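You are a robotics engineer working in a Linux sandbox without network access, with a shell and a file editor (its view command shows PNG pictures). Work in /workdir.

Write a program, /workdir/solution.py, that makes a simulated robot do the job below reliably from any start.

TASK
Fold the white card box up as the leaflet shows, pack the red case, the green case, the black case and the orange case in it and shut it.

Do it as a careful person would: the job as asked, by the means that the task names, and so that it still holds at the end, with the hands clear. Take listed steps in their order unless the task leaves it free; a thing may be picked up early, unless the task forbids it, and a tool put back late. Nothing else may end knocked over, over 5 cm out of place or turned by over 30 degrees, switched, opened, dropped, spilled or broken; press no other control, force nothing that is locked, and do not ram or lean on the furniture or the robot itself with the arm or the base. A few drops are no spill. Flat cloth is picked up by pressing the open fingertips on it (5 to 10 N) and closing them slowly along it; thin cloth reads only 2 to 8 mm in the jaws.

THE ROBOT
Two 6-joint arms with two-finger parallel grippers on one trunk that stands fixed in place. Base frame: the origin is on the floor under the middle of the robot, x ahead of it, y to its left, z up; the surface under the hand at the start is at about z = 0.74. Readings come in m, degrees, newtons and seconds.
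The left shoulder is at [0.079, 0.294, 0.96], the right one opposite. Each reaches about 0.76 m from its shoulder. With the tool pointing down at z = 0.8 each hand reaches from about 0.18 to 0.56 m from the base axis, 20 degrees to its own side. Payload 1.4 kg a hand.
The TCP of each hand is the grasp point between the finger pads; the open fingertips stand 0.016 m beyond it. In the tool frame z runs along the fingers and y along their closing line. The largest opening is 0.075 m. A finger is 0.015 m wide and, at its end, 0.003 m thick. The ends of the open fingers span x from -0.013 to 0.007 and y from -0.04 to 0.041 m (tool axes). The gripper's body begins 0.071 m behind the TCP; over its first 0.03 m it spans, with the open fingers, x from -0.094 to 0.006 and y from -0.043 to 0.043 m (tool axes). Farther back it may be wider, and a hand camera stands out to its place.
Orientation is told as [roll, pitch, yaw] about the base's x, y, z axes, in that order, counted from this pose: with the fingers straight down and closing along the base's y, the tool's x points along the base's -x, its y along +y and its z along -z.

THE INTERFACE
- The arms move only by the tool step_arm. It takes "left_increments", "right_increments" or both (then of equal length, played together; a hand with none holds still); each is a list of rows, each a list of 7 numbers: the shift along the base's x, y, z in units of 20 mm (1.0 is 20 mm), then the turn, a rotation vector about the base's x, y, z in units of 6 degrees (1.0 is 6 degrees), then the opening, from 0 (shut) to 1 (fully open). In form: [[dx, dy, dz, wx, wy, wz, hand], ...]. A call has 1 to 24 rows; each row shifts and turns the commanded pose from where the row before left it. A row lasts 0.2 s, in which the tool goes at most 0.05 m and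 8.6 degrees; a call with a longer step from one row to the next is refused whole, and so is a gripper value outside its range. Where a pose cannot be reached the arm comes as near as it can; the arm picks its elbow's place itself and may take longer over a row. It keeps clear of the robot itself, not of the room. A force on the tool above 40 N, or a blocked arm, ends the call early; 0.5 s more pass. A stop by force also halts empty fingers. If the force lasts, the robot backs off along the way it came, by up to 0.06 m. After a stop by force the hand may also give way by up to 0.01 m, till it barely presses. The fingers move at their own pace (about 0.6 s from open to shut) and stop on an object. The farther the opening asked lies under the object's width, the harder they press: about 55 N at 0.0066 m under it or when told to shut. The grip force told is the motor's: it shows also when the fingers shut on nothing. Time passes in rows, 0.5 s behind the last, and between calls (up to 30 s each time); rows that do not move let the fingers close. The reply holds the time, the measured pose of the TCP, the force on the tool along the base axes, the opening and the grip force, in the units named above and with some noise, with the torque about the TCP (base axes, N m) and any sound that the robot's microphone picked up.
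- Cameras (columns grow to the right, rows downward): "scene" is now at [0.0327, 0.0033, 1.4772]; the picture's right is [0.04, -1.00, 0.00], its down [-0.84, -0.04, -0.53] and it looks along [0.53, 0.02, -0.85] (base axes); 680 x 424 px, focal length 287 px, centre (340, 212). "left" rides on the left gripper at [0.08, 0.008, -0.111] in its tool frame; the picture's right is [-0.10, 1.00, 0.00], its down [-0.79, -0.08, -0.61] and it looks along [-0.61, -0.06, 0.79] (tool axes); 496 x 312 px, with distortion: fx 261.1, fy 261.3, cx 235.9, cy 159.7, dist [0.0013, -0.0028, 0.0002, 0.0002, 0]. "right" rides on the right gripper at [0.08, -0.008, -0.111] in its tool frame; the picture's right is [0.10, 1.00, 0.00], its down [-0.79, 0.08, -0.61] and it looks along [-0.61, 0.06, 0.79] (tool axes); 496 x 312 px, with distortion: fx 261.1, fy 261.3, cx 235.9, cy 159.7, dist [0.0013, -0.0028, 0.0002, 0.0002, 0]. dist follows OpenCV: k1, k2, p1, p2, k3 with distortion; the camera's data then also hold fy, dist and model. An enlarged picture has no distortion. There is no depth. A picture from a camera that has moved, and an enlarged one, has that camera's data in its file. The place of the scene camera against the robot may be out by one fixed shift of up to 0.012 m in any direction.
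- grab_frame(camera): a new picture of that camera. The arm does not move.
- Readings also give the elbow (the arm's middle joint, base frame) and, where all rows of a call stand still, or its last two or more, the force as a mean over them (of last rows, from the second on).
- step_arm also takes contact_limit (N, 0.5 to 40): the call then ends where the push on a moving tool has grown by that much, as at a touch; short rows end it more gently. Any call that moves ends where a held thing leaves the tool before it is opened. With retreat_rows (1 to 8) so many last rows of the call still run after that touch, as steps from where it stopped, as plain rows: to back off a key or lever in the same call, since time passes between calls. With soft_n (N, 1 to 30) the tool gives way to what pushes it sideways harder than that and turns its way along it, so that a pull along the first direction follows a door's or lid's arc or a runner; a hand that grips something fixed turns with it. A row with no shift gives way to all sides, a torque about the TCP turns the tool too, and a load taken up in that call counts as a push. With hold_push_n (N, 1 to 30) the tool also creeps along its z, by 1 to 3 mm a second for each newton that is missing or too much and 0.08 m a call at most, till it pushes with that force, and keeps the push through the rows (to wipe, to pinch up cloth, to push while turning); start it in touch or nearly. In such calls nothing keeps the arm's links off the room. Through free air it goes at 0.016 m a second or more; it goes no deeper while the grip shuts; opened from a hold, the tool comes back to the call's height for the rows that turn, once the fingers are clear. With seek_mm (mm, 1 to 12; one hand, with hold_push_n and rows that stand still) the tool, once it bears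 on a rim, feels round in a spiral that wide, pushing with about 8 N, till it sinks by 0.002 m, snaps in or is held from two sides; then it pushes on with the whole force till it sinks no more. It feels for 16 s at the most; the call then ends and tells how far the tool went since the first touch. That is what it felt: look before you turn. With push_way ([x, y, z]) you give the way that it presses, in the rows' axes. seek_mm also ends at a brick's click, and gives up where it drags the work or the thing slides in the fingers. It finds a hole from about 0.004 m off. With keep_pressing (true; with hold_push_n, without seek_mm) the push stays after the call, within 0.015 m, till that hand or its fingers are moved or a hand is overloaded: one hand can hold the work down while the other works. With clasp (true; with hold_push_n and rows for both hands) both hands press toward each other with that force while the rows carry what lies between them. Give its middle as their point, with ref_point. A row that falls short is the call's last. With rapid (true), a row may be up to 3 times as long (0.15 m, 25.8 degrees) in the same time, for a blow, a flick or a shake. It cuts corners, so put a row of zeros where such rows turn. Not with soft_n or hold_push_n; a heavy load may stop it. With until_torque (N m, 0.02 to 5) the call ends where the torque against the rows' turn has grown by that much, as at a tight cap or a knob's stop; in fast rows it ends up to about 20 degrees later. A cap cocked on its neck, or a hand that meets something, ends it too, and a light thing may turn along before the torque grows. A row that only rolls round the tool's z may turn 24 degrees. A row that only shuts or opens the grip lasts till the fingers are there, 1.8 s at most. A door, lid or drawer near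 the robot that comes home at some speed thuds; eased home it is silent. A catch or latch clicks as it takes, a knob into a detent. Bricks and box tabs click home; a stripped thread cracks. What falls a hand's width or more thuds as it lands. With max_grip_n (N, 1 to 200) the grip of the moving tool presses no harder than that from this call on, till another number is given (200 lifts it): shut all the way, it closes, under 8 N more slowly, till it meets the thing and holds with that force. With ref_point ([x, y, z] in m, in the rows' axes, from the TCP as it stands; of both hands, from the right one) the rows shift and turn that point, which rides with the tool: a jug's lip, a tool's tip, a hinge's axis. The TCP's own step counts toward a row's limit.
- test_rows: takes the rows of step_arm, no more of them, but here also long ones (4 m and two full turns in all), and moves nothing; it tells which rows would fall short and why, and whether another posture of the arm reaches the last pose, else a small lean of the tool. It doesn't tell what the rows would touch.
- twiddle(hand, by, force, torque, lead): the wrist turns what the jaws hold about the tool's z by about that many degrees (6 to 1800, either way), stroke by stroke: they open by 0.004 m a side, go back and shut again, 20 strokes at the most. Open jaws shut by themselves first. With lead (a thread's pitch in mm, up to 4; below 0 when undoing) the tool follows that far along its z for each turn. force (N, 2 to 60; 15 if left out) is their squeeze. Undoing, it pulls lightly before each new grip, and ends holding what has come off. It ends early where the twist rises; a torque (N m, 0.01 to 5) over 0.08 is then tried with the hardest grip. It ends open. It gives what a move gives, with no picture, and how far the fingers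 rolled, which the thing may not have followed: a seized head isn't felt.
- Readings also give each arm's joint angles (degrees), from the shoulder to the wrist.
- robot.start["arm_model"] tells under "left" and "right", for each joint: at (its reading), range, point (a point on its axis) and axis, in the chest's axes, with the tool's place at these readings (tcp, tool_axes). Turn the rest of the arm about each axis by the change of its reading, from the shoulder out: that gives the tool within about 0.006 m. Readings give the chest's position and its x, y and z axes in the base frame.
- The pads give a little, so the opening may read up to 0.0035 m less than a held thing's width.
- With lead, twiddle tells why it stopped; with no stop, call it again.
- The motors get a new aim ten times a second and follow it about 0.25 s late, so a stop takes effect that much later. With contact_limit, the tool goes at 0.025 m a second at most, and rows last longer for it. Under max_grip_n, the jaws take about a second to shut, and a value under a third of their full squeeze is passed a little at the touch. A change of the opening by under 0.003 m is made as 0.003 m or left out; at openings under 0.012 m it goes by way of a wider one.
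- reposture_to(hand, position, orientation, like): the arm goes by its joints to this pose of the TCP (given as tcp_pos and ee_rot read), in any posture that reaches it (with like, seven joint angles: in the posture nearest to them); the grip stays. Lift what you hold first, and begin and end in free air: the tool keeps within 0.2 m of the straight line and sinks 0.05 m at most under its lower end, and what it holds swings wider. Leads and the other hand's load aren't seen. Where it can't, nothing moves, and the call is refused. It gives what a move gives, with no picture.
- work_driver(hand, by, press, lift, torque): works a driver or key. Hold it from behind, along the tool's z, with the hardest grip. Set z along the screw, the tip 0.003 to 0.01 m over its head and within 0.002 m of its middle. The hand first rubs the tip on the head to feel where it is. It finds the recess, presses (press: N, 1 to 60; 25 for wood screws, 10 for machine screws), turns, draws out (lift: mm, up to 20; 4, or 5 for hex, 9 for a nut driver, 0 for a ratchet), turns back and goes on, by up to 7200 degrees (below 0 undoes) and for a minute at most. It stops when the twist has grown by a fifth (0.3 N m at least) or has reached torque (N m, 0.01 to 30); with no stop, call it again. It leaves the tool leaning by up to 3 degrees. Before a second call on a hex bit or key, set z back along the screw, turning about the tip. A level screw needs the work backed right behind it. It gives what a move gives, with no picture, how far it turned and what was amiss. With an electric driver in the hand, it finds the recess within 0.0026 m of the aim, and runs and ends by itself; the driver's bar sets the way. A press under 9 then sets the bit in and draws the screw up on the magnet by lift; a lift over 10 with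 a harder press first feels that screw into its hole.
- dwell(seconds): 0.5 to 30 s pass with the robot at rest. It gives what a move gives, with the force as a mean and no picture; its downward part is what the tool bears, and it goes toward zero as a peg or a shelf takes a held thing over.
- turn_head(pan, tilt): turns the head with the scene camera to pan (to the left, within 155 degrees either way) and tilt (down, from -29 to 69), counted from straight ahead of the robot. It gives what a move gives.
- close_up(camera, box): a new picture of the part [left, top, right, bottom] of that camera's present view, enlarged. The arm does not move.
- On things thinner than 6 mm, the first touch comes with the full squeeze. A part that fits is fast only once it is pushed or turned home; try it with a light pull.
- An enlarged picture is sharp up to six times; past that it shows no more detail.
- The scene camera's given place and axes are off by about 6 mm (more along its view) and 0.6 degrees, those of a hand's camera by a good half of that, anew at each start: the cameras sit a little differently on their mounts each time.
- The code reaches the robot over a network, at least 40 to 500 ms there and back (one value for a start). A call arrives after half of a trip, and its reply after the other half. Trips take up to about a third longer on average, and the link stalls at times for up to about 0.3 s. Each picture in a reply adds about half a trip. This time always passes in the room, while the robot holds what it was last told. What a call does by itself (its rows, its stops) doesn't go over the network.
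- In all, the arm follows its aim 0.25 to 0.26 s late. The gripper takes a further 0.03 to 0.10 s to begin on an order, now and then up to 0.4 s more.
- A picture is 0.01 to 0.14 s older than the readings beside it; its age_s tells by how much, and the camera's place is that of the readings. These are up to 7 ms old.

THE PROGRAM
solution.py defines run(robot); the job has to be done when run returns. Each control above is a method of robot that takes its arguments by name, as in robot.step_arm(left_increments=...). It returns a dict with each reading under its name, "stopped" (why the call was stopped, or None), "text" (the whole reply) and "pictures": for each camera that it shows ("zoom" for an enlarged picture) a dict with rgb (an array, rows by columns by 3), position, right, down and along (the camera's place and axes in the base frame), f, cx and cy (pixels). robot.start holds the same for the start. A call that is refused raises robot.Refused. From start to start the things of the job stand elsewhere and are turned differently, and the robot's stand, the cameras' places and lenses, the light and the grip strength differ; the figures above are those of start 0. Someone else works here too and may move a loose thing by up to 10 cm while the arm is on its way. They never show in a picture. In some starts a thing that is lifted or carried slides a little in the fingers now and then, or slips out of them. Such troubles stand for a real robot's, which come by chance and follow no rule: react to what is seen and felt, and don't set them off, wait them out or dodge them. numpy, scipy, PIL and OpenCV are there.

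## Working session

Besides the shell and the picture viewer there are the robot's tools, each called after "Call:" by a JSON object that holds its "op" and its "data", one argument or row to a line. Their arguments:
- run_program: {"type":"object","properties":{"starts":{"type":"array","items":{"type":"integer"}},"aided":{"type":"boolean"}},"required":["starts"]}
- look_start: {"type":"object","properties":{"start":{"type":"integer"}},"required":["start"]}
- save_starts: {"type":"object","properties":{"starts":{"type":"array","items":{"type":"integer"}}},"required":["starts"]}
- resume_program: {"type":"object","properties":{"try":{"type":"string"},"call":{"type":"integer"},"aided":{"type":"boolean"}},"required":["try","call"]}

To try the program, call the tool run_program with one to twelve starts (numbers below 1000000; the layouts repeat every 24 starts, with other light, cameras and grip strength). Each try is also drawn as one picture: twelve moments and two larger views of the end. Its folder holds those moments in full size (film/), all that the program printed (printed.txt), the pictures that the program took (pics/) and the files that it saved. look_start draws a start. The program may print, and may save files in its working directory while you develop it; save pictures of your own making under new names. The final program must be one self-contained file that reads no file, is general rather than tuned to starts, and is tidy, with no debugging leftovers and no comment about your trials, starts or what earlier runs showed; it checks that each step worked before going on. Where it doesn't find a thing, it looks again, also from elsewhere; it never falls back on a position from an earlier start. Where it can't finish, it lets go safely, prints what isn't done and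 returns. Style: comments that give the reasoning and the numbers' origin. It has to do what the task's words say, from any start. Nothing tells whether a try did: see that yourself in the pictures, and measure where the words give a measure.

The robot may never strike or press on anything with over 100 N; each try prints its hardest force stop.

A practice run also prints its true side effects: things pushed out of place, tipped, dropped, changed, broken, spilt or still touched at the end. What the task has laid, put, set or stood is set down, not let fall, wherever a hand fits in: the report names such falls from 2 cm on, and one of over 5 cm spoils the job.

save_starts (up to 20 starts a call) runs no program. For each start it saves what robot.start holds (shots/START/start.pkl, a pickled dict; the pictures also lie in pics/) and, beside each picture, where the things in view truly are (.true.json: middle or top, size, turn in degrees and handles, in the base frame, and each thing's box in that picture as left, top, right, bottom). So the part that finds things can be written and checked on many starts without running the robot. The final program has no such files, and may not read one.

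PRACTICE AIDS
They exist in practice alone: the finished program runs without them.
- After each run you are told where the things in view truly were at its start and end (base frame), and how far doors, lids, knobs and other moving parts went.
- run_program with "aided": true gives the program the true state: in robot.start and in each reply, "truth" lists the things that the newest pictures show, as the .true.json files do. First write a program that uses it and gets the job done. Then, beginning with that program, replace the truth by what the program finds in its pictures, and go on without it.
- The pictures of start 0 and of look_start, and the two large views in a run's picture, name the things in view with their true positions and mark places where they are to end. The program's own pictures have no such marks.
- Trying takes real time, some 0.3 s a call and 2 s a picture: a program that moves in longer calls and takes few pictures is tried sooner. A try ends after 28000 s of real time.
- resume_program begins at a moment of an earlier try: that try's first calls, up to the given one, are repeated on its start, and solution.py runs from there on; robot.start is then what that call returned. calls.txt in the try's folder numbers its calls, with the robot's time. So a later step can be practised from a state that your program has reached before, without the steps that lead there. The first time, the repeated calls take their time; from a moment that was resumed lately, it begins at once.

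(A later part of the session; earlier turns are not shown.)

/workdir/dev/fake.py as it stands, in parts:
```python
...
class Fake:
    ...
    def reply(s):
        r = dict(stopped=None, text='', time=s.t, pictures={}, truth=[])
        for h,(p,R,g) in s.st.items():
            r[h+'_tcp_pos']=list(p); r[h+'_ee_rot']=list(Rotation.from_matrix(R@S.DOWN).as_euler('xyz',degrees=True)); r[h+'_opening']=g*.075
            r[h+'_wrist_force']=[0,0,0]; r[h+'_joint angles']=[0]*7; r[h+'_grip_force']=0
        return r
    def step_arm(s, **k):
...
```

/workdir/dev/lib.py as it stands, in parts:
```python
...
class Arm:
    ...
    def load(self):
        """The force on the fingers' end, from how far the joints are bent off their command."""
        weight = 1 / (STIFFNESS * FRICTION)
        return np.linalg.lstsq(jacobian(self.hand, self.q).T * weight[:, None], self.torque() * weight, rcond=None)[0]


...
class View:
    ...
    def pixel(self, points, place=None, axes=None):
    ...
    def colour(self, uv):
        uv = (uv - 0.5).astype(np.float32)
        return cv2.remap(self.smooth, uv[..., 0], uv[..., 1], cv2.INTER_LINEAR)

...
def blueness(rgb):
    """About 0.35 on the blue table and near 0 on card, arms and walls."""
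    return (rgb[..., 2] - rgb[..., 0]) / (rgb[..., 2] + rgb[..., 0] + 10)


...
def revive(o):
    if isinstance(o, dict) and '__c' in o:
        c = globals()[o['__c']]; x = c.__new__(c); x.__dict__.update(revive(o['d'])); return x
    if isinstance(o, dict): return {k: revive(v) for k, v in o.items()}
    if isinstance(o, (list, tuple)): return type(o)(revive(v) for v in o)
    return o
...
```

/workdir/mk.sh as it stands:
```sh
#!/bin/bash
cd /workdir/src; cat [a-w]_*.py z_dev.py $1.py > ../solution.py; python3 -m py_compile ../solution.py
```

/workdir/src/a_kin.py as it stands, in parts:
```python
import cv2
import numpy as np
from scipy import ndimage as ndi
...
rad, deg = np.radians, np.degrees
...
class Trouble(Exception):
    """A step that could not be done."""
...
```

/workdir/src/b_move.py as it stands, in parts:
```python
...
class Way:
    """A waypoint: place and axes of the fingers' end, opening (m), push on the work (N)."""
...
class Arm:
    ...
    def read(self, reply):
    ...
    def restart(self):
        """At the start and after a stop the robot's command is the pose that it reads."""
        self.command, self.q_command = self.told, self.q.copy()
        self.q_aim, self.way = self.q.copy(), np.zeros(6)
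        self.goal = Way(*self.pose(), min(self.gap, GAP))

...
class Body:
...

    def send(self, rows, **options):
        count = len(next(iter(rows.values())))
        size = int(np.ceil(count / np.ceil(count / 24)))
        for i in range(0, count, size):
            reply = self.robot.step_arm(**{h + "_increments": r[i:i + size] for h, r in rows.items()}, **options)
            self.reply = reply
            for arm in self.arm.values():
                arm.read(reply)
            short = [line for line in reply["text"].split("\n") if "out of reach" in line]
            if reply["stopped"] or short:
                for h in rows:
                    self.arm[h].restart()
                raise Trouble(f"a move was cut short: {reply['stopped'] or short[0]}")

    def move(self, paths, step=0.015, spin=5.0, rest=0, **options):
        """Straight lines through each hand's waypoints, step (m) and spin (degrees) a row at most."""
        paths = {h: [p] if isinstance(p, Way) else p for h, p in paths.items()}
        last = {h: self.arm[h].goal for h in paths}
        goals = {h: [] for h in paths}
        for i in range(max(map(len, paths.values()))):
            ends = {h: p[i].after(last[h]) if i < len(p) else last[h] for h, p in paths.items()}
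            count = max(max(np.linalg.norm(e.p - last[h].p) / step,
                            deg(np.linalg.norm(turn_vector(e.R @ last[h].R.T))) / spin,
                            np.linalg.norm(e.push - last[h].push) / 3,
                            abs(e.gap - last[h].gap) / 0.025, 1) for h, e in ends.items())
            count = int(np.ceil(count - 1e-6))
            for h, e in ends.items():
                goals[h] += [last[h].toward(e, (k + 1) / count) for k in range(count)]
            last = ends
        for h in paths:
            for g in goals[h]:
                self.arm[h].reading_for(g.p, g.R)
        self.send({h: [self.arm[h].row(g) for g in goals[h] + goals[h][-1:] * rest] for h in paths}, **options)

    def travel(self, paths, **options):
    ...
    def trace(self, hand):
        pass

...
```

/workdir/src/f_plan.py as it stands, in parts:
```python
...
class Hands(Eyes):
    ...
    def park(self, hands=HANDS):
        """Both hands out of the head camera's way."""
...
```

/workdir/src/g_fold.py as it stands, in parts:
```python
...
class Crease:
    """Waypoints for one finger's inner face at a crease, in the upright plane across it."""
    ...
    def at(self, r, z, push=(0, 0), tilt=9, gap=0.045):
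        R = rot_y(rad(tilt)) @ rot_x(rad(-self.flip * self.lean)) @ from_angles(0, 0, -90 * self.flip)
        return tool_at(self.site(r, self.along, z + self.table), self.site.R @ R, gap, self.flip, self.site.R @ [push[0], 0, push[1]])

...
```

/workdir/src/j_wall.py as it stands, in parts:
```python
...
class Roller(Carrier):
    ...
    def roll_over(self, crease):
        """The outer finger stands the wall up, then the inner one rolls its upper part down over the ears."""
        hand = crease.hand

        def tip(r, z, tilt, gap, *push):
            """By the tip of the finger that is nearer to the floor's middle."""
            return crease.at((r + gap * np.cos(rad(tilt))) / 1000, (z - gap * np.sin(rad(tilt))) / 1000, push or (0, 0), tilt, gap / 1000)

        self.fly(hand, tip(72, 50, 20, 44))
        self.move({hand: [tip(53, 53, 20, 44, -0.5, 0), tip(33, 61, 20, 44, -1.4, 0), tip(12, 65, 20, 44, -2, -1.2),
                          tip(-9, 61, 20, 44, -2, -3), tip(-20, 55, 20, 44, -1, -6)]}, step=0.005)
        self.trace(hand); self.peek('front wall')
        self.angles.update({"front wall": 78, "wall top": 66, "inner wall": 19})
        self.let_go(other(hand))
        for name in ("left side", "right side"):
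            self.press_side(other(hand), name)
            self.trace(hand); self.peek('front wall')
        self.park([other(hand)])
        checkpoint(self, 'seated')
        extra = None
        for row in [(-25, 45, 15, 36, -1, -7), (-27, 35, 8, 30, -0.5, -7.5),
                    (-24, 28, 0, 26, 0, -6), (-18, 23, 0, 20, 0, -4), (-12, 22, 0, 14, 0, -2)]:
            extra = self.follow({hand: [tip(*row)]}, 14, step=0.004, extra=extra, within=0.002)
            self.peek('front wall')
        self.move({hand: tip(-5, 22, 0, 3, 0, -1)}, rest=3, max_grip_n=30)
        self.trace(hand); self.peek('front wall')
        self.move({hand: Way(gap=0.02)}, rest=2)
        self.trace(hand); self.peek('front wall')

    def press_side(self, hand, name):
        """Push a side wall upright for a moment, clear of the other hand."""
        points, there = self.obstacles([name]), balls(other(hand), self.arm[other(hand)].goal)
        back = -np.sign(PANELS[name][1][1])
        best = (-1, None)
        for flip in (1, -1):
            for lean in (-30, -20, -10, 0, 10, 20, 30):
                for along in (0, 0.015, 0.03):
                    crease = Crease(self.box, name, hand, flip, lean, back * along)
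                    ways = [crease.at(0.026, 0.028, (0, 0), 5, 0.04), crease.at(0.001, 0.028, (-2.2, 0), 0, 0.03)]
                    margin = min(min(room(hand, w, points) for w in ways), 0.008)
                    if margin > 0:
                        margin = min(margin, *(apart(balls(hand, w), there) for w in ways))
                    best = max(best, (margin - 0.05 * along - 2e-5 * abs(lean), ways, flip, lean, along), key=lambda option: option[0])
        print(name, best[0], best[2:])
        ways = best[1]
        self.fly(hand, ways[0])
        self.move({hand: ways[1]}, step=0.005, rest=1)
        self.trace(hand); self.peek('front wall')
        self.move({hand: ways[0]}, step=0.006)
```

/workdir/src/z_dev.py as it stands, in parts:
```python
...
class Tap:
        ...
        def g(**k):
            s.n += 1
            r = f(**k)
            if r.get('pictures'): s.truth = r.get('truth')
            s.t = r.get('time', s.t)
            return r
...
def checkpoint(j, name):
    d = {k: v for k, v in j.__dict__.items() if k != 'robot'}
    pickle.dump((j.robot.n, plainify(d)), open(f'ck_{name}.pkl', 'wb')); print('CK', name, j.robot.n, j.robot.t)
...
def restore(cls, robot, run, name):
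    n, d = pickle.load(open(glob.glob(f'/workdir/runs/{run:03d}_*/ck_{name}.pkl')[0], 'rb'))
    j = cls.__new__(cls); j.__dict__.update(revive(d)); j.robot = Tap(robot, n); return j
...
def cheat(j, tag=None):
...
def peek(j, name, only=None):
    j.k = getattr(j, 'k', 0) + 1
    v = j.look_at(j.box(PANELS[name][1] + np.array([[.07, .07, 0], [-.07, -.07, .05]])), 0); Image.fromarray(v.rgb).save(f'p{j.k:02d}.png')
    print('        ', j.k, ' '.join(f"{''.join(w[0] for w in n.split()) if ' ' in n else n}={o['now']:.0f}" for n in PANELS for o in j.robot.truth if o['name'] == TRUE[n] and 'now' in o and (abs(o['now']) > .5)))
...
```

```bash
cd /workdir; python3 - <<'E'
s=open('src/b_move.py').read()
a=s.index("    def send(self, rows, **options):"); b=s.index("    def move(self, paths")
s=s[:a]+'''    def send(self, rows, **options):
        """One row a step for each hand; gives the number of steps done before the fingers lost touch."""
        pieces, steps = {h: [] for h in rows}, []
        for i, step in enumerate(np.array(list(rows.values())).swapaxes(0, 1)):
            count = int(max(np.linalg.norm(step[:, :3], axis=1).max() / 2.4, np.linalg.norm(step[:, 3:6], axis=1).max() / 1.4)) + 1
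            for h, row in zip(rows, step):
                pieces[h] += [[*(row[:6] / count).tolist(), float(row[6])]] * count
            steps += [i] * count
        size = int(np.ceil(len(steps) / np.ceil(len(steps) / 24)))
        for i in range(0, len(steps), size):
            self.reply = self.robot.step_arm(**{h + "_increments": r[i:i + size] for h, r in pieces.items()}, **options)
            for arm in self.arm.values():
                arm.read(self.reply)
            stop = self.reply["stopped"] or "".join(line for line in self.reply["text"].split("\\n") if "out of reach" in line)
            if stop:
                for h in rows:
                    self.arm[h].restart()
                if "left the tool" not in stop:
                    raise Trouble(f"a move was cut short: {stop}")
                print("LOST", stop)
                return steps[min(i + int(re.search(r"row (\\d+)", stop).group(1)), len(steps)) - 1]
        return steps[-1] + 1

'''+s[b:]
s=s.replace('''    def move(self, paths, step=0.015, spin=5.0, rest=0, **options):''','''    def move(self, paths, step=0.015, spin=5.0, rest=0, carrying=False, **options):''')
s=s.replace('''        self.send({h: [self.arm[h].row(g) for g in goals[h] + goals[h][-1:] * rest] for h in paths}, **options)
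''','''        goals = {h: g + g[-1:] * rest for h, g in goals.items()}
        # Card that slides between the fingers ends a call as a lost load does; the move then goes on.
        for _ in range(8):
            done = self.send({h: [self.arm[h].row(g) for g in goals[h]] for h in paths}, **options)
            goals = {h: g[done:] for h, g in goals.items()}
            if not any(goals.values()):
                return
            if carrying:
                break
        raise Trouble("what the hand held has left it")
''')
open('src/b_move.py','w').write(s)
s=open('src/a_kin.py').read()
s=s.replace("import cv2\n","import re\n\nimport cv2\n",1)
open('src/a_kin.py','w').write(s)
s=open('src/j_wall.py').read()
s=s.replace('''        checkpoint(self, 'seated')
        extra = None
''','''        checkpoint(self, 'seated')
        self.roll_home(crease)

    def roll_home(self, crease):
        hand = crease.hand

        def tip(r, z, tilt, gap, *push):
            """By the tip of the finger that is nearer to the floor's middle."""
            return crease.at((r + gap * np.cos(rad(tilt))) / 1000, (z - gap * np.sin(rad(tilt))) / 1000, push or (0, 0), tilt, gap / 1000)

        extra = None
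''')
s=s.replace('''[(-25, 45, 15, 36, -1, -7), (-27, 35, 8, 30, -0.5, -7.5),
                    (-24, 28, 0, 26, 0, -6), (-18, 23, 0, 20, 0, -4), (-12, 22, 0, 14, 0, -2)]''','''[(-25, 45, 15, 36, 0.5, -6.5), (-27, 35, 8, 30, 1, -6.5),
                    (-24, 28, 0, 26, 1, -5), (-18, 24, 0, 20, 1, -4), (-12, 23, 0, 14, 0, -2)]''')
open('src/j_wall.py','w').write(s)
E
cat > src/x1.py <<'E'
def run(robot):
    j = restore(Roller, robot, 42, 'seated'); j.k = 0
    c = Crease(j.box,'front wall','right',-1,0)
    j.roll_home(c)
    j.park()
    cheat(j, 'end')
    checkpoint(j, 'wall')
E
./mk.sh x1
```

```text
(no output)
```

Call:
{"op": "resume_program", "data": {
  "try": "042_start11",
  "call": 280,
  "aided": true
}}

```text
start 11: the program ran to its end; ended at 594 s after 20 calls; force stops 0; side effects: order box front is still touched; order box inner is still touched; picture: runs/043_start11/film.png
truly, at the start (base frame, m): white card box middle [0.408, -0.022, 0.741], turned -95.0 degrees; red case middle [0.374, 0.252, 0.749], turned 41.0 degrees; white card box inside top [0.41, -0.022, 0.743], turned -95.0 degrees; green case middle [0.328, 0.166, 0.749], turned -9.0 degrees; black case middle [0.371, -0.205, 0.749], turned 134.0 degrees; orange case middle [0.516, -0.233, 0.749], turned -113.0 degrees; white card box left front ear middle [0.332, 0.093, 0.741], turned to -0.0 degrees (shut 90.0, open 0.0); white card box left side middle [0.417, 0.086, 0.741], turned to 0.0 degrees (shut 90.0, open 0.0); white card box wall top middle [0.3, -0.013, 0.741], turned to -0.0 degrees (shut 90.0, open 0.0); white card box right front ear middle [0.315, -0.123, 0.741], turned to -0.0 degrees (shut 90.0, open 0.0); white card box front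 wall middle [0.325, -0.015, 0.741], turned to -0.0 degrees (shut 90.0, open 0.0); white card box inner wall middle [0.276, -0.011, 0.741], turned to 0.0 degrees (shut 90.0, open 0.0); white card box right side middle [0.4, -0.13, 0.741], turned to 0.0 degrees (shut 90.0, open 0.0); white card box left back ear middle [0.499, 0.079, 0.741], turned to 0.0 degrees (shut 90.0, open 0.0); slim brass core middle [0.34, -0.33, 0.751], turned -90.0 degrees; white card box back wall middle [0.491, -0.028, 0.741], turned to -0.0 degrees (shut 90.0, open 0.0)
truly, at the end (base frame, m): white card box middle [0.268, -0.372, 0.875], turned -1.0 degrees; red case middle [0.408, 0.354, 0.749], turned -1.0 degrees; white card box inside top [0.268, -0.37, 0.875], turned -1.0 degrees; green case middle [0.329, 0.357, 0.749], turned -1.0 degrees; orange case middle [0.516, -0.233, 0.749], turned -113.0 degrees; white card box wall top middle [0.264, -0.4, 0.944], turned to 81.6 degrees (shut 90.0, open 0.0); white card box front wall middle [0.265, -0.414, 0.927], turned to 87.0 degrees (shut 90.0, open 0.0); white card box inner wall middle [0.265, -0.394, 0.922], turned to 61.6 degrees (shut 90.0, open 0.0); white card box right front ear middle [0.325, -0.41, 0.928], turned to 89.3 degrees (shut 90.0, open 0.0); white card box left front ear middle [0.205, -0.409, 0.922], turned to 89.3 degrees (shut 90.0, open 0.0); white card box right side middle [0.354, -0.361, 0.898], turned to 88.5 degrees (shut 90.0, open 0.0); white card box left side middle [0.18, -0.36, 0.888], turned to 88.6 degrees (shut 90.0, open 0.0); white card box right back ear middle [0.332, -0.308, 0.863], turned to 79.3 degrees (shut 90.0, open 0.0); white card box left back ear middle [0.206, -0.307, 0.857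], turned to 80.3 degrees (shut 90.0, open 0.0); white card box back wall middle [0.271, -0.302, 0.83], turned to 0.2 degrees (shut 90.0, open 0.0); white card box lid middle [0.274, -0.236, 0.789], turned to 0.4 degrees (shut 90.0, open 0.0)
truly, parts that move: white card box left front ear turns from 90 (shut) to 0 (open) degrees: -0 at the start, -0 to 105.4 on the way, 89.3 at the end; white card box left side turns from 90 (shut) to 0 (open) degrees: 0 at the start, 0 to 92.1 on the way, 88.6 at the end; white card box wall top turns from 90 (shut) to 0 (open) degrees: -0 at the start, -0 to 97.6 on the way, 81.6 at the end; white card box right front ear turns from 90 (shut) to 0 (open) degrees: -0 at the start, -0 to 109.2 on the way, 89.3 at the end; white card box front wall turns from 90 (shut) to 0 (open) degrees: -0 at the start, -0 to 89.5 on the way, 87 at the end; white card box inner wall turns from 90 (shut) to 0 (open) degrees: 0 at the start, 0 to 75.8 on the way, 61.6 at the end; white card box right side turns from 90 (shut) to 0 (open) degrees: 0 at the start, 0 to 92.1 on the way, 88.5 at the end; white card box left back ear turns from 90 (shut) to 0 (open) degrees: 0 at the start, 0 to 80.4 on the way, 80.3 at the end
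    r [-52.   1.  41.] miss [2. 1. 0.] push [-0.5  0.  -6.5] load [1.  0.1 7. ] 36.0
    r [-52.   1.  40.] miss [2. 1. 0.] push [-0.8 -0.1 -6.4] load [1.2 0.3 6.6] 36.0
         1 fw=82 wt=76 iw=27 ls=86 lfe=94 lbe=80 rs=86 rfe=94 rbe=79
    r [-52.   1.  36.] miss [-2.  1.  3.] push [-1.6 -0.2 -6.2] load [1.2 0.2 8.1] 30.2
    r [-52.   1.  36.] miss [-2.  1.  3.] push [-1.2 -0.3 -7.2] load [0.6 0.4 9.7] 30.2
         2 fw=82 wt=84 iw=34 ls=90 lfe=89 lbe=80 rs=90 rfe=89 rbe=79
    r [-51.   0.  27.] miss [-0.  0. -1.] push [-0.8 -0.3 -6.6] load [1.1 0.4 5.9] 26.3
         3 fw=87 wt=90 iw=49 ls=89 lfe=89 lbe=80 rs=89 rfe=89 rbe=79
    r [-55.  -1.  24.] miss [-2. -1.  0.] push [-0.8 -0.3 -5.3] load [0.4 0.2 6.8] 19.1
         4 fw=88 wt=98 iw=58 ls=90 lfe=90 lbe=80 rs=90 rfe=90 rbe=79
    r [-55.  -1.  25.] miss [ 1. -1.  2.] push [ 0.4 -0.3 -3.4] load [-0.2  0.3  4.8] 15.8
    r [-55.  -1.  25.] miss [ 1. -1.  2.] push [ 0.3 -0.2 -3.9] load [-0.1  0.2  5.3] 15.8
         5 fw=89 wt=88 iw=73 ls=89 lfe=90 lbe=80 rs=89 rfe=90 rbe=79
    r [-55.  -2.  25.] miss [ 3. -2.  3.] push [ 0.  0. -1.] load [ 0.3 -0.1  3. ] 15.5
         6 fw=90 wt=86 iw=76 ls=89 lfe=90 lbe=80 rs=89 rfe=90 rbe=79
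    r [-54.  -2.  25.] miss [ 4. -2.  3.] push [0. 0. 0.] load [ 0.5 -0.1  1.6] 20.2
         7 fw=88 wt=85 iw=69 ls=89 lfe=89 lbe=80 rs=89 rfe=89 rbe=79
LOST stopped in row 3 (right hand): the held thing left the tool; the commanded pose is now the measured one
> end 594 (0.2719, -0.3682, 89.2 deg) 33 ls=89 lfe=89 rs=88 rfe=89 rbe=79 fw=87 wt=82 iw=62 lbe=80 flap=6 lw=5
CK wall 300 593.8
```

```bash
cd /workdir; python3 - <<'E'
s=open('src/j_wall.py').read()
a=s.index("        self.move({hand: tip(-5, 22, 0, 3, 0, -1)}"); b=s.index("    def press_side")
s=s[:a]+'''        self.move({hand: tip(-19, 15, 0, 21, 0, -3)}, rest=1, step=0.004)
        self.trace(hand); self.peek('front wall')
        for grip in (20, 35, 200):
            self.move({hand: tip(-4, 15, 0, 0, 0, 0)}, rest=4, max_grip_n=grip)
            self.trace(hand); self.peek('front wall')
            print(self.reply[hand + '_grip_force'])
        self.move({hand: tip(-24, 15, 0, 40)}, rest=2)
        self.trace(hand); self.peek('front wall')
        self.move({hand: tip(-45, 15, 0, 70)}, rest=2)

'''+s[b:]
s=s.replace("(-18, 24, 0, 20, 1, -4), (-12, 23, 0, 14, 0, -2)]","(-18, 24, 0, 20, 1, -4)]")
open('src/j_wall.py','w').write(s)
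E
./mk.sh x1
```

```text
(no output)
```

Call:
{"op": "resume_program", "data": {
  "try": "042_start11",
  "call": 280,
  "aided": true
}}

```text
start 11: the program ran to its end; ended at 602 s after 26 calls; force stops 0; side effects: none; picture: runs/044_start11/film.png
truly, at the start (base frame, m): white card box middle [0.408, -0.022, 0.741], turned -95.0 degrees; red case middle [0.374, 0.252, 0.749], turned 41.0 degrees; white card box inside top [0.41, -0.022, 0.743], turned -95.0 degrees; green case middle [0.328, 0.166, 0.749], turned -9.0 degrees; black case middle [0.371, -0.205, 0.749], turned 134.0 degrees; orange case middle [0.516, -0.233, 0.749], turned -113.0 degrees; white card box left front ear middle [0.332, 0.093, 0.741], turned to -0.0 degrees (shut 90.0, open 0.0); white card box left side middle [0.417, 0.086, 0.741], turned to 0.0 degrees (shut 90.0, open 0.0); white card box wall top middle [0.3, -0.013, 0.741], turned to -0.0 degrees (shut 90.0, open 0.0); white card box right front ear middle [0.315, -0.123, 0.741], turned to -0.0 degrees (shut 90.0, open 0.0); white card box front wall middle [0.325, -0.015, 0.741], turned to -0.0 degrees (shut 90.0, open 0.0); white card box inner wall middle [0.276, -0.011, 0.741], turned to 0.0 degrees (shut 90.0, open 0.0); white card box right side middle [0.4, -0.13, 0.741], turned to 0.0 degrees (shut 90.0, open 0.0); white card box left back ear middle [0.499, 0.079, 0.741], turned to 0.0 degrees (shut 90.0, open 0.0); slim brass core middle [0.34, -0.33, 0.751], turned -90.0 degrees; white card box back wall middle [0.491, -0.028, 0.741], turned to -0.0 degrees (shut 90.0, open 0.0)
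truly, at the end (base frame, m): white card box middle [0.357, 0.023, 0.742], turned 1.0 degrees; red case middle [0.408, 0.354, 0.749], turned -1.0 degrees; white card box inside top [0.356, 0.025, 0.743], turned 1.0 degrees; green case middle [0.329, 0.357, 0.749], turned -1.0 degrees; black case middle [0.269, -0.268, 0.749], turned -1.0 degrees; orange case middle [0.516, -0.233, 0.749], turned -113.0 degrees; stout brass core middle [0.34, -0.39, 0.751], turned -90.0 degrees; slim brass core middle [0.34, -0.33, 0.751], turned -90.0 degrees; pressure plate middle [0.325, -0.5, 0.744], turned -90.0 degrees; white card box lid flap middle [0.353, 0.258, 0.743], turned to 6.3 degrees (shut 90.0, open 0.0); yellow mould half middle [0.43, -0.36, 0.748], turned -90.0 degrees; white card box left lid wing middle [0.257, 0.186, 0.743], turned to 4.9 degrees (shut 90.0, open 0.0); mould clamp middle [0.46, -0.5, 0.776], turned -90.0 degrees; thumb nut middle [0.34, -0.615, 0.747], turned -90.0 degrees; white card box lid middle [0.354, 0.184, 0.742], turned to 0.0 degrees (shut 90.0, open 0.0); brass sprue bush middle [0.52, -0.36, 0.762], turned -90.0 degrees
truly, parts that move: white card box left front ear turns from 90 (shut) to 0 (open) degrees: -0 at the start, -0 to 93.6 on the way, 76.4 at the end; white card box left side turns from 90 (shut) to 0 (open) degrees: 0 at the start, 0 to 90 on the way, 76.4 at the end; white card box wall top turns from 90 (shut) to 0 (open) degrees: -0 at the start, -0 to 97.5 on the way, 54.6 at the end; white card box right front ear turns from 90 (shut) to 0 (open) degrees: -0 at the start, -0 to 94.4 on the way, 81.8 at the end; white card box front wall turns from 90 (shut) to 0 (open) degrees: -0 at the start, -0 to 89 on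 the way, 50.7 at the end; white card box inner wall turns from 90 (shut) to 0 (open) degrees: 0 at the start, 0 to 96.1 on the way, 47.3 at the end; white card box right side turns from 90 (shut) to 0 (open) degrees: 0 at the start, 0 to 90 on the way, 72.6 at the end; white card box left back ear turns from 90 (shut) to 0 (open) degrees: 0 at the start, 0 to 80.4 on the way, 80.3 at the end
    r [-52.   1.  40.] miss [2. 1. 0.] push [-0.5  0.  -6.5] load [0.8 0.2 7.4] 36.0
    r [-52.   1.  40.] miss [2. 1. 0.] push [-0.9 -0.2 -6.3] load [0.9 0.3 7.4] 36.0
         1 fw=82 wt=76 iw=27 ls=86 lfe=94 lbe=80 rs=86 rfe=94 rbe=79
    r [-52.   1.  36.] miss [-3.  1.  3.] push [-1.6 -0.3 -6.2] load [0.8 0.3 9.2] 30.2
    r [-52.   2.  36.] miss [-3.  2.  3.] push [-1.1 -0.3 -7.3] load [ 0.3  0.4 10.4] 30.2
         2 fw=81 wt=84 iw=35 ls=90 lfe=89 lbe=80 rs=90 rfe=89 rbe=79
    r [-50.   1.  24.] miss [ 1.  1. -4.] push [-0.7 -0.4 -7. ] load [1.  0.5 5.3] 25.9
    r [-50.  -1.  24.] miss [ 0. -1. -4.] push [-0.9 -0.5 -5.7] load [1.1 0.5 4.4] 25.9
         3 fw=88 wt=97 iw=46 ls=90 lfe=90 lbe=80 rs=90 rfe=90 rbe=79
LOST stopped in row 2 (right hand): the held thing left the tool; the commanded pose is now the measured one
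    r [-53.  -1.  22.] miss [ 0. -1. -2.] push [-1.  -0.5 -3.4] load [1.1 0.4 2.6] 19.4
    r [-53.  -1.  22.] miss [ 1. -1. -2.] push [-1.1 -0.4 -2.8] load [1.3 0.2 1.5] 19.4
         4 fw=88 wt=97 iw=60 ls=90 lfe=90 lbe=80 rs=90 rfe=90 rbe=79
    r [-53.  -0.  20.] miss [ 0. -0.  5.] push [ 0.  0. -3.] load [-0.1 -0.1  4. ] 19.4
         5 fw=89 wt=97 iw=61 ls=90 lfe=90 lbe=80 rs=90 rfe=90 rbe=79
    r [-53.  -2.  20.] miss [ 4. -2.  5.] push [0. 0. 0.] load [ 0.5 -0.1  2.1] 18.4
         6 fw=88 wt=96 iw=62 ls=90 lfe=90 lbe=80 rs=90 rfe=90 rbe=79
17.1
    r [-53.  -2.  20.] miss [ 4. -2.  5.] push [0. 0. 0.] load [ 0.5 -0.1  2.4] 17.6
         7 fw=89 wt=93 iw=66 ls=89 lfe=90 lbe=80 rs=89 rfe=90 rbe=79
30.2
    r [-55.  -2.  23.] miss [ 3. -2.  8.] push [0. 0. 0.] load [ 0.5 -0.2  3.3] 12.6
         8 fw=89 wt=74 iw=96 bw=1 ls=88 lfe=90 lbe=80 rs=88 rfe=90 rbe=79
52.9
    r [-56.  -6.  22.] miss [ 1. -6.  7.] push [0. 0. 0.] load [ 0.1 -0.7  2.2] 40.3
         9 fw=87 wt=74 iw=67 ls=88 lfe=89 lbe=80 rs=88 rfe=89 rbe=79
> end 602 (0.3611, 0.0268, 91.3 deg) 0 ls=70 lfe=74 rs=68 rfe=77 rbe=79 fw=78 wt=66 iw=19 lbe=80 flap=6 lw=5 rw=2
CK wall 306 601.8
```

```bash
cd /workdir; python3 - <<'E'
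s=open('src/j_wall.py').read()
a=s.index("        extra = None\n"); b=s.index("    def press_side")
s=s[:a]+'''        self.move({hand: [tip(-25, 45, 15, 36, 1, -6.5), tip(-28, 35, 8, 32, 1, -7.5), tip(-27, 25, 0, 30, 1, -6.5)]}, step=0.004, max_grip_n=200)
        self.trace(hand); self.peek('front wall')
        self.move({hand: [tip(-31, 13, 0, 33, 0.5, -6), tip(-31, 3, 0, 33, 0, -4)]}, step=0.004)
        self.trace(hand); self.peek('front wall')
        for gap in (24, 16, 0):
            self.move({hand: tip(min(1.5 - gap, -4), 3, 0, gap, 0, -2)}, rest=3)
            self.trace(hand); self.peek('front wall')
            print(self.reply[hand + '_grip_force'])
        print(self.reply['text'])
        self.move({hand: tip(-14, 3, 0, 22)}, rest=2)
        self.trace(hand); self.peek('front wall')
        self.move({hand: tip(-35, 6, 0, 60)}, rest=2)

'''+s[b:]
open('src/j_wall.py','w').write(s)
E
./mk.sh x1
```

```text
(no output)
```

Call:
{"op": "resume_program", "data": {
  "try": "042_start11",
  "call": 280,
  "aided": true
}}

```text
start 11: the program ran to its end; ended at 594 s after 17 calls; force stops 0; side effects: none; picture: runs/045_start11/film.png
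truly, at the start (base frame, m): white card box middle [0.408, -0.022, 0.741], turned -95.0 degrees; red case middle [0.374, 0.252, 0.749], turned 41.0 degrees; white card box inside top [0.41, -0.022, 0.743], turned -95.0 degrees; green case middle [0.328, 0.166, 0.749], turned -9.0 degrees; black case middle [0.371, -0.205, 0.749], turned 134.0 degrees; orange case middle [0.516, -0.233, 0.749], turned -113.0 degrees; white card box left front ear middle [0.332, 0.093, 0.741], turned to -0.0 degrees (shut 90.0, open 0.0); white card box left side middle [0.417, 0.086, 0.741], turned to 0.0 degrees (shut 90.0, open 0.0); white card box wall top middle [0.3, -0.013, 0.741], turned to -0.0 degrees (shut 90.0, open 0.0); white card box right front ear middle [0.315, -0.123, 0.741], turned to -0.0 degrees (shut 90.0, open 0.0); white card box front wall middle [0.325, -0.015, 0.741], turned to -0.0 degrees (shut 90.0, open 0.0); white card box inner wall middle [0.276, -0.011, 0.741], turned to 0.0 degrees (shut 90.0, open 0.0); white card box right side middle [0.4, -0.13, 0.741], turned to 0.0 degrees (shut 90.0, open 0.0); white card box left back ear middle [0.499, 0.079, 0.741], turned to 0.0 degrees (shut 90.0, open 0.0); slim brass core middle [0.34, -0.33, 0.751], turned -90.0 degrees; white card box back wall middle [0.491, -0.028, 0.741], turned to -0.0 degrees (shut 90.0, open 0.0)
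truly, at the end (base frame, m): white card box middle [0.356, 0.025, 0.742], turned 0.0 degrees; red case middle [0.408, 0.354, 0.749], turned -1.0 degrees; white card box inside top [0.356, 0.026, 0.743], turned 0.0 degrees; green case middle [0.329, 0.357, 0.749], turned -1.0 degrees; black case middle [0.269, -0.268, 0.749], turned -1.0 degrees; orange case middle [0.516, -0.233, 0.749], turned -113.0 degrees; stout brass core middle [0.34, -0.39, 0.751], turned -90.0 degrees; slim brass core middle [0.34, -0.33, 0.751], turned -90.0 degrees; pressure plate middle [0.325, -0.5, 0.744], turned -90.0 degrees; white card box lid flap middle [0.357, 0.259, 0.743], turned to 6.3 degrees (shut 90.0, open 0.0); yellow mould half middle [0.43, -0.36, 0.748], turned -90.0 degrees; white card box left lid wing middle [0.259, 0.189, 0.743], turned to 5.0 degrees (shut 90.0, open 0.0); mould clamp middle [0.46, -0.5, 0.776], turned -90.0 degrees; thumb nut middle [0.34, -0.615, 0.747], turned -90.0 degrees; white card box lid middle [0.357, 0.186, 0.742], turned to 0.1 degrees (shut 90.0, open 0.0); brass sprue bush middle [0.52, -0.36, 0.762], turned -90.0 degrees
truly, parts that move: white card box left front ear turns from 90 (shut) to 0 (open) degrees: -0 at the start, -0 to 89.6 on the way, 78.3 at the end; white card box left side turns from 90 (shut) to 0 (open) degrees: 0 at the start, 0 to 89.3 on the way, 77.4 at the end; white card box wall top turns from 90 (shut) to 0 (open) degrees: -0 at the start, -0 to 90.6 on the way, 48.1 at the end; white card box right front ear turns from 90 (shut) to 0 (open) degrees: -0 at the start, -0 to 89.6 on the way, 82 at the end; white card box front wall turns from 90 (shut) to 0 (open) degrees: -0 at the start, -0 to 90 on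 the way, 53.7 at the end; white card box inner wall turns from 90 (shut) to 0 (open) degrees: 0 at the start, 0 to 110.3 on the way, 55.3 at the end; white card box right side turns from 90 (shut) to 0 (open) degrees: 0 at the start, 0 to 89.4 on the way, 75.5 at the end; white card box left back ear turns from 90 (shut) to 0 (open) degrees: 0 at the start, 0 to 80.4 on the way, 80.1 at the end
    r [-49.   1.  24.] miss [ 0.  1. -1.] push [-1.   0.  -6.5] load [1.2 0.1 6. ] 30.2
         1 fw=87 wt=89 iw=49 ls=89 lfe=89 lbe=80 rs=89 rfe=89 rbe=79
    r [-49.   0.   3.] miss [-2.  0.  0.] push [ 0.  0. -4.] load [-0.6 -0.1  5. ] 31.7
         2 fw=88 wt=88 iw=60 ls=89 lfe=89 lbe=80 rs=89 rfe=89 rbe=79
LOST stopped in row 2 (right hand): the held thing left the tool; the commanded pose is now the measured one
    r [-51.  -2.   3.] miss [ 0. -2.  0.] push [ 0.  0. -2.] load [ 0.1 -0.2  1.6] 23.0
         3 fw=88 wt=90 iw=70 ls=89 lfe=90 lbe=80 rs=89 rfe=90 rbe=79
8.3
LOST stopped in row 3 (right hand): the held thing left the tool; the commanded pose is now the measured one
    r [-52.  -2.   3.] miss [ 3. -2.  0.] push [ 0.  0. -2.] load [ 0.4 -0.2  1.8] 15.5
         4 fw=89 wt=74 iw=97 ls=88 lfe=90 lbe=80 rs=88 rfe=90 rbe=79
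10.4
    r [-54.  -3.   3.] miss [ 4. -3.  0.] push [ 0.  0. -2.] load [ 0.6 -0.2  2.1] 8.6
         5 fw=90 wt=70 iw=110 bw=-1 ls=88 lfe=90 lbe=80 rs=88 rfe=90 rbe=79
36.7
time: 584.7
left_tcp_pos: [0.272, 0.3952, 0.9485]
left_ee_rot: [1.1, 0.3, 2.7]
left_wrist_force: [-0.3, -0.2, -0.3]
left_mean force: [0.13, -0.01, 0.15]
left_torque: [-0.02, -0.03, -0.01]
left_opening: 0.0403
left_grip_force: 0.0
left_joint angles: [-20.1, 0.8, 0.0, 111.0, 68.1, 91.1, -17.4]
left_elbow: [0.0819, 0.3079, 1.2241]
right_tcp_pos: [0.3594, -0.0319, 0.7601]
right_ee_rot: [-0.2, 0.6, 1.0]
right_wrist_force: [0.4, 1.7, 2.0]
right_mean force: [1.47, 1.92, 1.92]
right_torque: [-0.04, 0.03, 0.03]
right_opening: 0.0086
right_grip_force: 36.7
right_joint angles: [38.0, 50.0, 0.0, 84.8, 45.8, 89.8, 37.0]
right_elbow: [0.2349, -0.163, 1.1302]
right joints allow a turn about the tool's z of: [80.0, -160.0]
chest position: [-0.0001, 0.0001, 0.96]
chest axes: [[1.0, 0.0, 0.0], [0.0, 1.0, 0.0], [0.0, 0.0, 1.0]]
head pan, tilt: [5.8, 51.8]
    r [-55.  -3.   3.] miss [ 4. -3.  0.] push [0. 0. 0.] load [ 0.6 -0.2 -0.1] 21.6
         6 fw=88 wt=69 iw=93 ls=88 lfe=89 lbe=80 rs=88 rfe=89 rbe=79
> end 594 (0.3601, 0.0288, 90.3 deg) 0 ls=70 lfe=74 rs=68 rfe=77 rbe=79 fw=78 wt=66 iw=19 lbe=80 flap=6 lw=5 rw=2
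CK wall 297 593.6
```

```bash
cd /workdir; python3 - <<'E'
s=open('src/j_wall.py').read()
a=s.index("        for gap in (24, 16, 0):\n"); b=s.index("        self.move({hand: tip(-14, 3, 0, 22)}, rest=2)")
s=s[:a]+'''        for grip in (7, 11, 15, 7):
            self.move({hand: tip(-4, 3, 0, 0, 0, -2)}, rest=6, max_grip_n=grip, step=0.005)
            self.trace(hand); self.peek('front wall')
            print(self.reply[hand + '_grip_force'])
'''+s[b:]
open('src/j_wall.py','w').write(s)
E
./mk.sh x0; cp solution.py dev/lib.py; ./mk.sh x1
cat > dev/slot.py <<'E'
import sys; sys.path.insert(0,'dev')
from lib import *
d=revive(pickle.load(open('runs/036_start11/end.pkl','rb')))
v,b=d['view'],d['box']
u=np.arange(-70,-40,.25)/1000; w=np.arange(-90,90,.5)/1000
U,Wv=np.meshgrid(u,w,indexing='ij')
img=v.colour(v.pixel(b(np.stack([U,Wv,np.full_like(U,.002)],-1))))
m=blueness(img)>.15
for s in (1,-1):
    k=m&(Wv*s>.02)&(Wv*s<.075)
    print(s,np.percentile(U[k],[2,98])*1000,np.percentile(Wv[k],[1,99])*1000)
u=np.arange(200,280,.25)/1000
img=v.colour(v.pixel(b(np.stack([u,0*u,0*u+.004],-1)))[None])[0]
print('flap edge',u[(blueness(img)>.15).argmax()]*1000)
E
python3 dev/slot.py
```

```text
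1 [-57.5 -55. ] [31.5 64. ]
-1 [-57.25 -54.75] [-63.5  -30.95]
flap edge 252.5
```

Call:
{"op": "resume_program", "data": {
  "try": "042_start11",
  "call": 280,
  "aided": true
}}

```text
start 11: the program ran to its end; ended at 597 s after 17 calls; force stops 0; side effects: none; picture: runs/046_start11/film.png
truly, at the start (base frame, m): white card box middle [0.408, -0.022, 0.741], turned -95.0 degrees; red case middle [0.374, 0.252, 0.749], turned 41.0 degrees; white card box inside top [0.41, -0.022, 0.743], turned -95.0 degrees; green case middle [0.328, 0.166, 0.749], turned -9.0 degrees; black case middle [0.371, -0.205, 0.749], turned 134.0 degrees; orange case middle [0.516, -0.233, 0.749], turned -113.0 degrees; white card box left front ear middle [0.332, 0.093, 0.741], turned to -0.0 degrees (shut 90.0, open 0.0); white card box left side middle [0.417, 0.086, 0.741], turned to 0.0 degrees (shut 90.0, open 0.0); white card box wall top middle [0.3, -0.013, 0.741], turned to -0.0 degrees (shut 90.0, open 0.0); white card box right front ear middle [0.315, -0.123, 0.741], turned to -0.0 degrees (shut 90.0, open 0.0); white card box front wall middle [0.325, -0.015, 0.741], turned to -0.0 degrees (shut 90.0, open 0.0); white card box inner wall middle [0.276, -0.011, 0.741], turned to 0.0 degrees (shut 90.0, open 0.0); white card box right side middle [0.4, -0.13, 0.741], turned to 0.0 degrees (shut 90.0, open 0.0); white card box left back ear middle [0.499, 0.079, 0.741], turned to 0.0 degrees (shut 90.0, open 0.0); slim brass core middle [0.34, -0.33, 0.751], turned -90.0 degrees; white card box back wall middle [0.491, -0.028, 0.741], turned to -0.0 degrees (shut 90.0, open 0.0)
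truly, at the end (base frame, m): white card box middle [0.356, 0.024, 0.742], turned 0.0 degrees; red case middle [0.408, 0.354, 0.749], turned -1.0 degrees; white card box inside top [0.356, 0.026, 0.743], turned 0.0 degrees; green case middle [0.329, 0.357, 0.749], turned -1.0 degrees; black case middle [0.269, -0.268, 0.749], turned -1.0 degrees; orange case middle [0.516, -0.233, 0.749], turned -113.0 degrees; stout brass core middle [0.34, -0.39, 0.751], turned -90.0 degrees; slim brass core middle [0.34, -0.33, 0.751], turned -90.0 degrees; pressure plate middle [0.325, -0.5, 0.744], turned -90.0 degrees; white card box lid flap middle [0.357, 0.259, 0.743], turned to 6.3 degrees (shut 90.0, open 0.0); yellow mould half middle [0.43, -0.36, 0.748], turned -90.0 degrees; white card box left lid wing middle [0.259, 0.189, 0.743], turned to 4.9 degrees (shut 90.0, open 0.0); mould clamp middle [0.46, -0.5, 0.776], turned -90.0 degrees; thumb nut middle [0.34, -0.615, 0.747], turned -90.0 degrees; white card box lid middle [0.357, 0.186, 0.742], turned to 0.0 degrees (shut 90.0, open 0.0); brass sprue bush middle [0.52, -0.36, 0.762], turned -90.0 degrees
truly, parts that move: white card box left front ear turns from 90 (shut) to 0 (open) degrees: -0 at the start, -0 to 89.5 on the way, 77.7 at the end; white card box left side turns from 90 (shut) to 0 (open) degrees: 0 at the start, 0 to 89.3 on the way, 75.8 at the end; white card box wall top turns from 90 (shut) to 0 (open) degrees: -0 at the start, -0 to 89.4 on the way, 50.3 at the end; white card box right front ear turns from 90 (shut) to 0 (open) degrees: -0 at the start, -0 to 89.5 on the way, 78.9 at the end; white card box front wall turns from 90 (shut) to 0 (open) degrees: -0 at the start, -0 to 88.4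 on the way, 54.8 at the end; white card box inner wall turns from 90 (shut) to 0 (open) degrees: 0 at the start, 0 to 79.6 on the way, 44.7 at the end; white card box right side turns from 90 (shut) to 0 (open) degrees: 0 at the start, 0 to 89.4 on the way, 70.1 at the end; white card box left back ear turns from 90 (shut) to 0 (open) degrees: 0 at the start, 0 to 80.4 on the way, 80.3 at the end
    r [-49.   1.  24.] miss [ 0.  1. -1.] push [-1.   0.  -6.5] load [1.2 0.1 6. ] 30.2
         1 fw=87 wt=89 iw=49 ls=89 lfe=89 lbe=80 rs=89 rfe=89 rbe=79
    r [-49.   0.   3.] miss [-2.  0.  0.] push [ 0.  0. -4.] load [-0.6 -0.1  5. ] 31.7
         2 fw=88 wt=88 iw=60 ls=89 lfe=89 lbe=80 rs=89 rfe=89 rbe=79
    r [-52.  -2.   3.] miss [ 6. -2. -0.] push [ 0.  0. -2.] load [ 0.8 -0.   2.7] 28.4
         3 fw=88 wt=88 iw=65 ls=89 lfe=89 lbe=80 rs=89 rfe=89 rbe=79
5.0
    r [-53.  -3.   3.] miss [ 4. -3. -0.] push [ 0.  0. -2.] load [ 0.6 -0.1  2.4] 22.3
         4 fw=88 wt=88 iw=73 ls=89 lfe=90 lbe=80 rs=89 rfe=90 rbe=79
9.5
    r [-54.  -2.   3.] miss [ 4. -2. -0.] push [ 0.  0. -2.] load [ 0.7 -0.1  2.3] 20.9
         5 fw=88 wt=85 iw=78 ls=89 lfe=90 lbe=80 rs=89 rfe=90 rbe=79
10.1
    r [-54.  -2.   3.] miss [ 3. -2. -0.] push [ 0.  0. -2.] load [ 0.6 -0.1  2.4] 20.9
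         6 fw=88 wt=85 iw=79 ls=89 lfe=90 lbe=80 rs=89 rfe=90 rbe=79
9.9
    r [-54.  -3.   3.] miss [ 4. -3. -0.] push [0. 0. 0.] load [ 0.7 -0.1  0.5] 20.9
         7 fw=88 wt=84 iw=80 ls=89 lfe=90 lbe=80 rs=89 rfe=90 rbe=79
> end 597 (0.3601, 0.0278, 90.3 deg) 0 ls=70 lfe=74 rs=68 rfe=77 rbe=79 fw=78 wt=66 iw=19 lbe=80 flap=6 lw=5 rw=2
CK wall 297 597.1
```

```bash
cd /workdir; python3 - <<'E'
s=open('src/j_wall.py').read()
a=s.index("        for grip in (7, 11, 15, 7):\n"); b=s.index("        self.move({hand: tip(-14, 3, 0, 22)}, rest=2)")
s=s[:a]+'''        self.move({hand: tip(-4, 3, 0, 0, 0, -2)}, rest=4, step=0.005)
        checkpoint(self, 'shut')
        for gap in (0.0, 0.0045, 0.008, 0.0112):
            self.move({hand: Way(gap=gap, push=(0, 0, -2))}, rest=6)
            self.trace(hand); self.peek('front wall')
            print(self.reply[hand + '_grip_force'])
'''+s[b:]
open('src/j_wall.py','w').write(s)
E
./mk.sh x1
```

```text
(no output)
```

Call:
{"op": "resume_program", "data": {
  "try": "042_start11",
  "call": 280,
  "aided": true
}}

```text
start 11: the program ran to its end; ended at 600 s after 18 calls; force stops 0; side effects: none; picture: runs/047_start11/film.png
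truly, at the start (base frame, m): white card box middle [0.408, -0.022, 0.741], turned -95.0 degrees; red case middle [0.374, 0.252, 0.749], turned 41.0 degrees; white card box inside top [0.41, -0.022, 0.743], turned -95.0 degrees; green case middle [0.328, 0.166, 0.749], turned -9.0 degrees; black case middle [0.371, -0.205, 0.749], turned 134.0 degrees; orange case middle [0.516, -0.233, 0.749], turned -113.0 degrees; white card box left front ear middle [0.332, 0.093, 0.741], turned to -0.0 degrees (shut 90.0, open 0.0); white card box left side middle [0.417, 0.086, 0.741], turned to 0.0 degrees (shut 90.0, open 0.0); white card box wall top middle [0.3, -0.013, 0.741], turned to -0.0 degrees (shut 90.0, open 0.0); white card box right front ear middle [0.315, -0.123, 0.741], turned to -0.0 degrees (shut 90.0, open 0.0); white card box front wall middle [0.325, -0.015, 0.741], turned to -0.0 degrees (shut 90.0, open 0.0); white card box inner wall middle [0.276, -0.011, 0.741], turned to 0.0 degrees (shut 90.0, open 0.0); white card box right side middle [0.4, -0.13, 0.741], turned to 0.0 degrees (shut 90.0, open 0.0); white card box left back ear middle [0.499, 0.079, 0.741], turned to 0.0 degrees (shut 90.0, open 0.0); slim brass core middle [0.34, -0.33, 0.751], turned -90.0 degrees; white card box back wall middle [0.491, -0.028, 0.741], turned to -0.0 degrees (shut 90.0, open 0.0)
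truly, at the end (base frame, m): white card box middle [0.357, 0.022, 0.742], turned 0.0 degrees; red case middle [0.408, 0.354, 0.749], turned -1.0 degrees; white card box inside top [0.357, 0.024, 0.743], turned 0.0 degrees; green case middle [0.329, 0.357, 0.749], turned -1.0 degrees; black case middle [0.269, -0.268, 0.749], turned -1.0 degrees; orange case middle [0.516, -0.233, 0.749], turned -113.0 degrees; stout brass core middle [0.34, -0.39, 0.751], turned -90.0 degrees; slim brass core middle [0.34, -0.33, 0.751], turned -90.0 degrees; pressure plate middle [0.325, -0.5, 0.744], turned -90.0 degrees; white card box lid flap middle [0.358, 0.257, 0.744], turned to 6.3 degrees (shut 90.0, open 0.0); yellow mould half middle [0.43, -0.36, 0.748], turned -90.0 degrees; white card box left lid wing middle [0.26, 0.187, 0.743], turned to 5.0 degrees (shut 90.0, open 0.0); mould clamp middle [0.46, -0.5, 0.776], turned -90.0 degrees; thumb nut middle [0.34, -0.615, 0.747], turned -90.0 degrees; white card box lid middle [0.357, 0.184, 0.742], turned to 0.1 degrees (shut 90.0, open 0.0); brass sprue bush middle [0.52, -0.36, 0.762], turned -90.0 degrees
truly, parts that move: white card box left front ear turns from 90 (shut) to 0 (open) degrees: -0 at the start, -0 to 89.6 on the way, 79.8 at the end; white card box left side turns from 90 (shut) to 0 (open) degrees: 0 at the start, 0 to 89.3 on the way, 78.6 at the end; white card box wall top turns from 90 (shut) to 0 (open) degrees: -0 at the start, -0 to 89.4 on the way, 45.2 at the end; white card box right front ear turns from 90 (shut) to 0 (open) degrees: -0 at the start, -0 to 89.6 on the way, 81.5 at the end; white card box front wall turns from 90 (shut) to 0 (open) degrees: -0 at the start, -0 to 90 on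 the way, 55.5 at the end; white card box inner wall turns from 90 (shut) to 0 (open) degrees: 0 at the start, 0 to 109.4 on the way, 60 at the end; white card box right side turns from 90 (shut) to 0 (open) degrees: 0 at the start, 0 to 89.4 on the way, 77.9 at the end; white card box left back ear turns from 90 (shut) to 0 (open) degrees: 0 at the start, 0 to 80.4 on the way, 80.1 at the end
    r [-49.   1.  24.] miss [ 0.  1. -1.] push [-1.   0.  -6.5] load [1.2 0.1 6. ] 30.2
         1 fw=87 wt=89 iw=49 ls=89 lfe=89 lbe=80 rs=89 rfe=89 rbe=79
    r [-49.  -0.   3.] miss [-2. -0.  0.] push [ 0.  0. -4.] load [-0.4 -0.1  4.7] 31.7
         2 fw=88 wt=88 iw=60 ls=89 lfe=89 lbe=80 rs=89 rfe=89 rbe=79
CK shut 285 579.9
    r [-54.  -4.   3.] miss [ 4. -4.  0.] push [ 0.  0. -2.] load [ 0.4 -0.3  2.5] 8.3
         3 fw=90 wt=71 iw=109 ls=88 lfe=90 lbe=80 rs=88 rfe=90 rbe=79
57.1
    r [-54.  -4.   3.] miss [ 4. -4.  0.] push [ 0.  0. -2.] load [ 0.4 -0.3  2.5] 8.6
         4 fw=90 wt=71 iw=109 ls=88 lfe=90 lbe=80 rs=88 rfe=90 rbe=79
35.0
    r [-54.  -4.   3.] miss [ 4. -4.  0.] push [ 0.  0. -2.] load [ 0.4 -0.3  2.5] 9.0
         5 fw=90 wt=71 iw=109 ls=88 lfe=90 lbe=80 rs=88 rfe=90 rbe=79
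8.8
    r [-56.  -5.   3.] miss [ 1. -5.  0.] push [ 0.  0. -2.] load [ 0.1 -0.5  2.1] 14.8
         6 fw=89 wt=70 iw=103 ls=88 lfe=90 lbe=80 rs=88 rfe=90 rbe=79
0.5
    r [-58.  -4.   4.] miss [ 1. -4.  1.] push [0. 0. 0.] load [-0.1 -0.5  0.9] 22.0
         7 fw=88 wt=68 iw=94 ls=88 lfe=89 lbe=80 rs=88 rfe=89 rbe=79
> end 599 (0.3611, 0.0258, 90.3 deg) 0 ls=70 lfe=74 rs=68 rfe=77 rbe=79 fw=78 wt=66 iw=19 lbe=80 flap=6 lw=5 rw=2
CK wall 298 599.2
```

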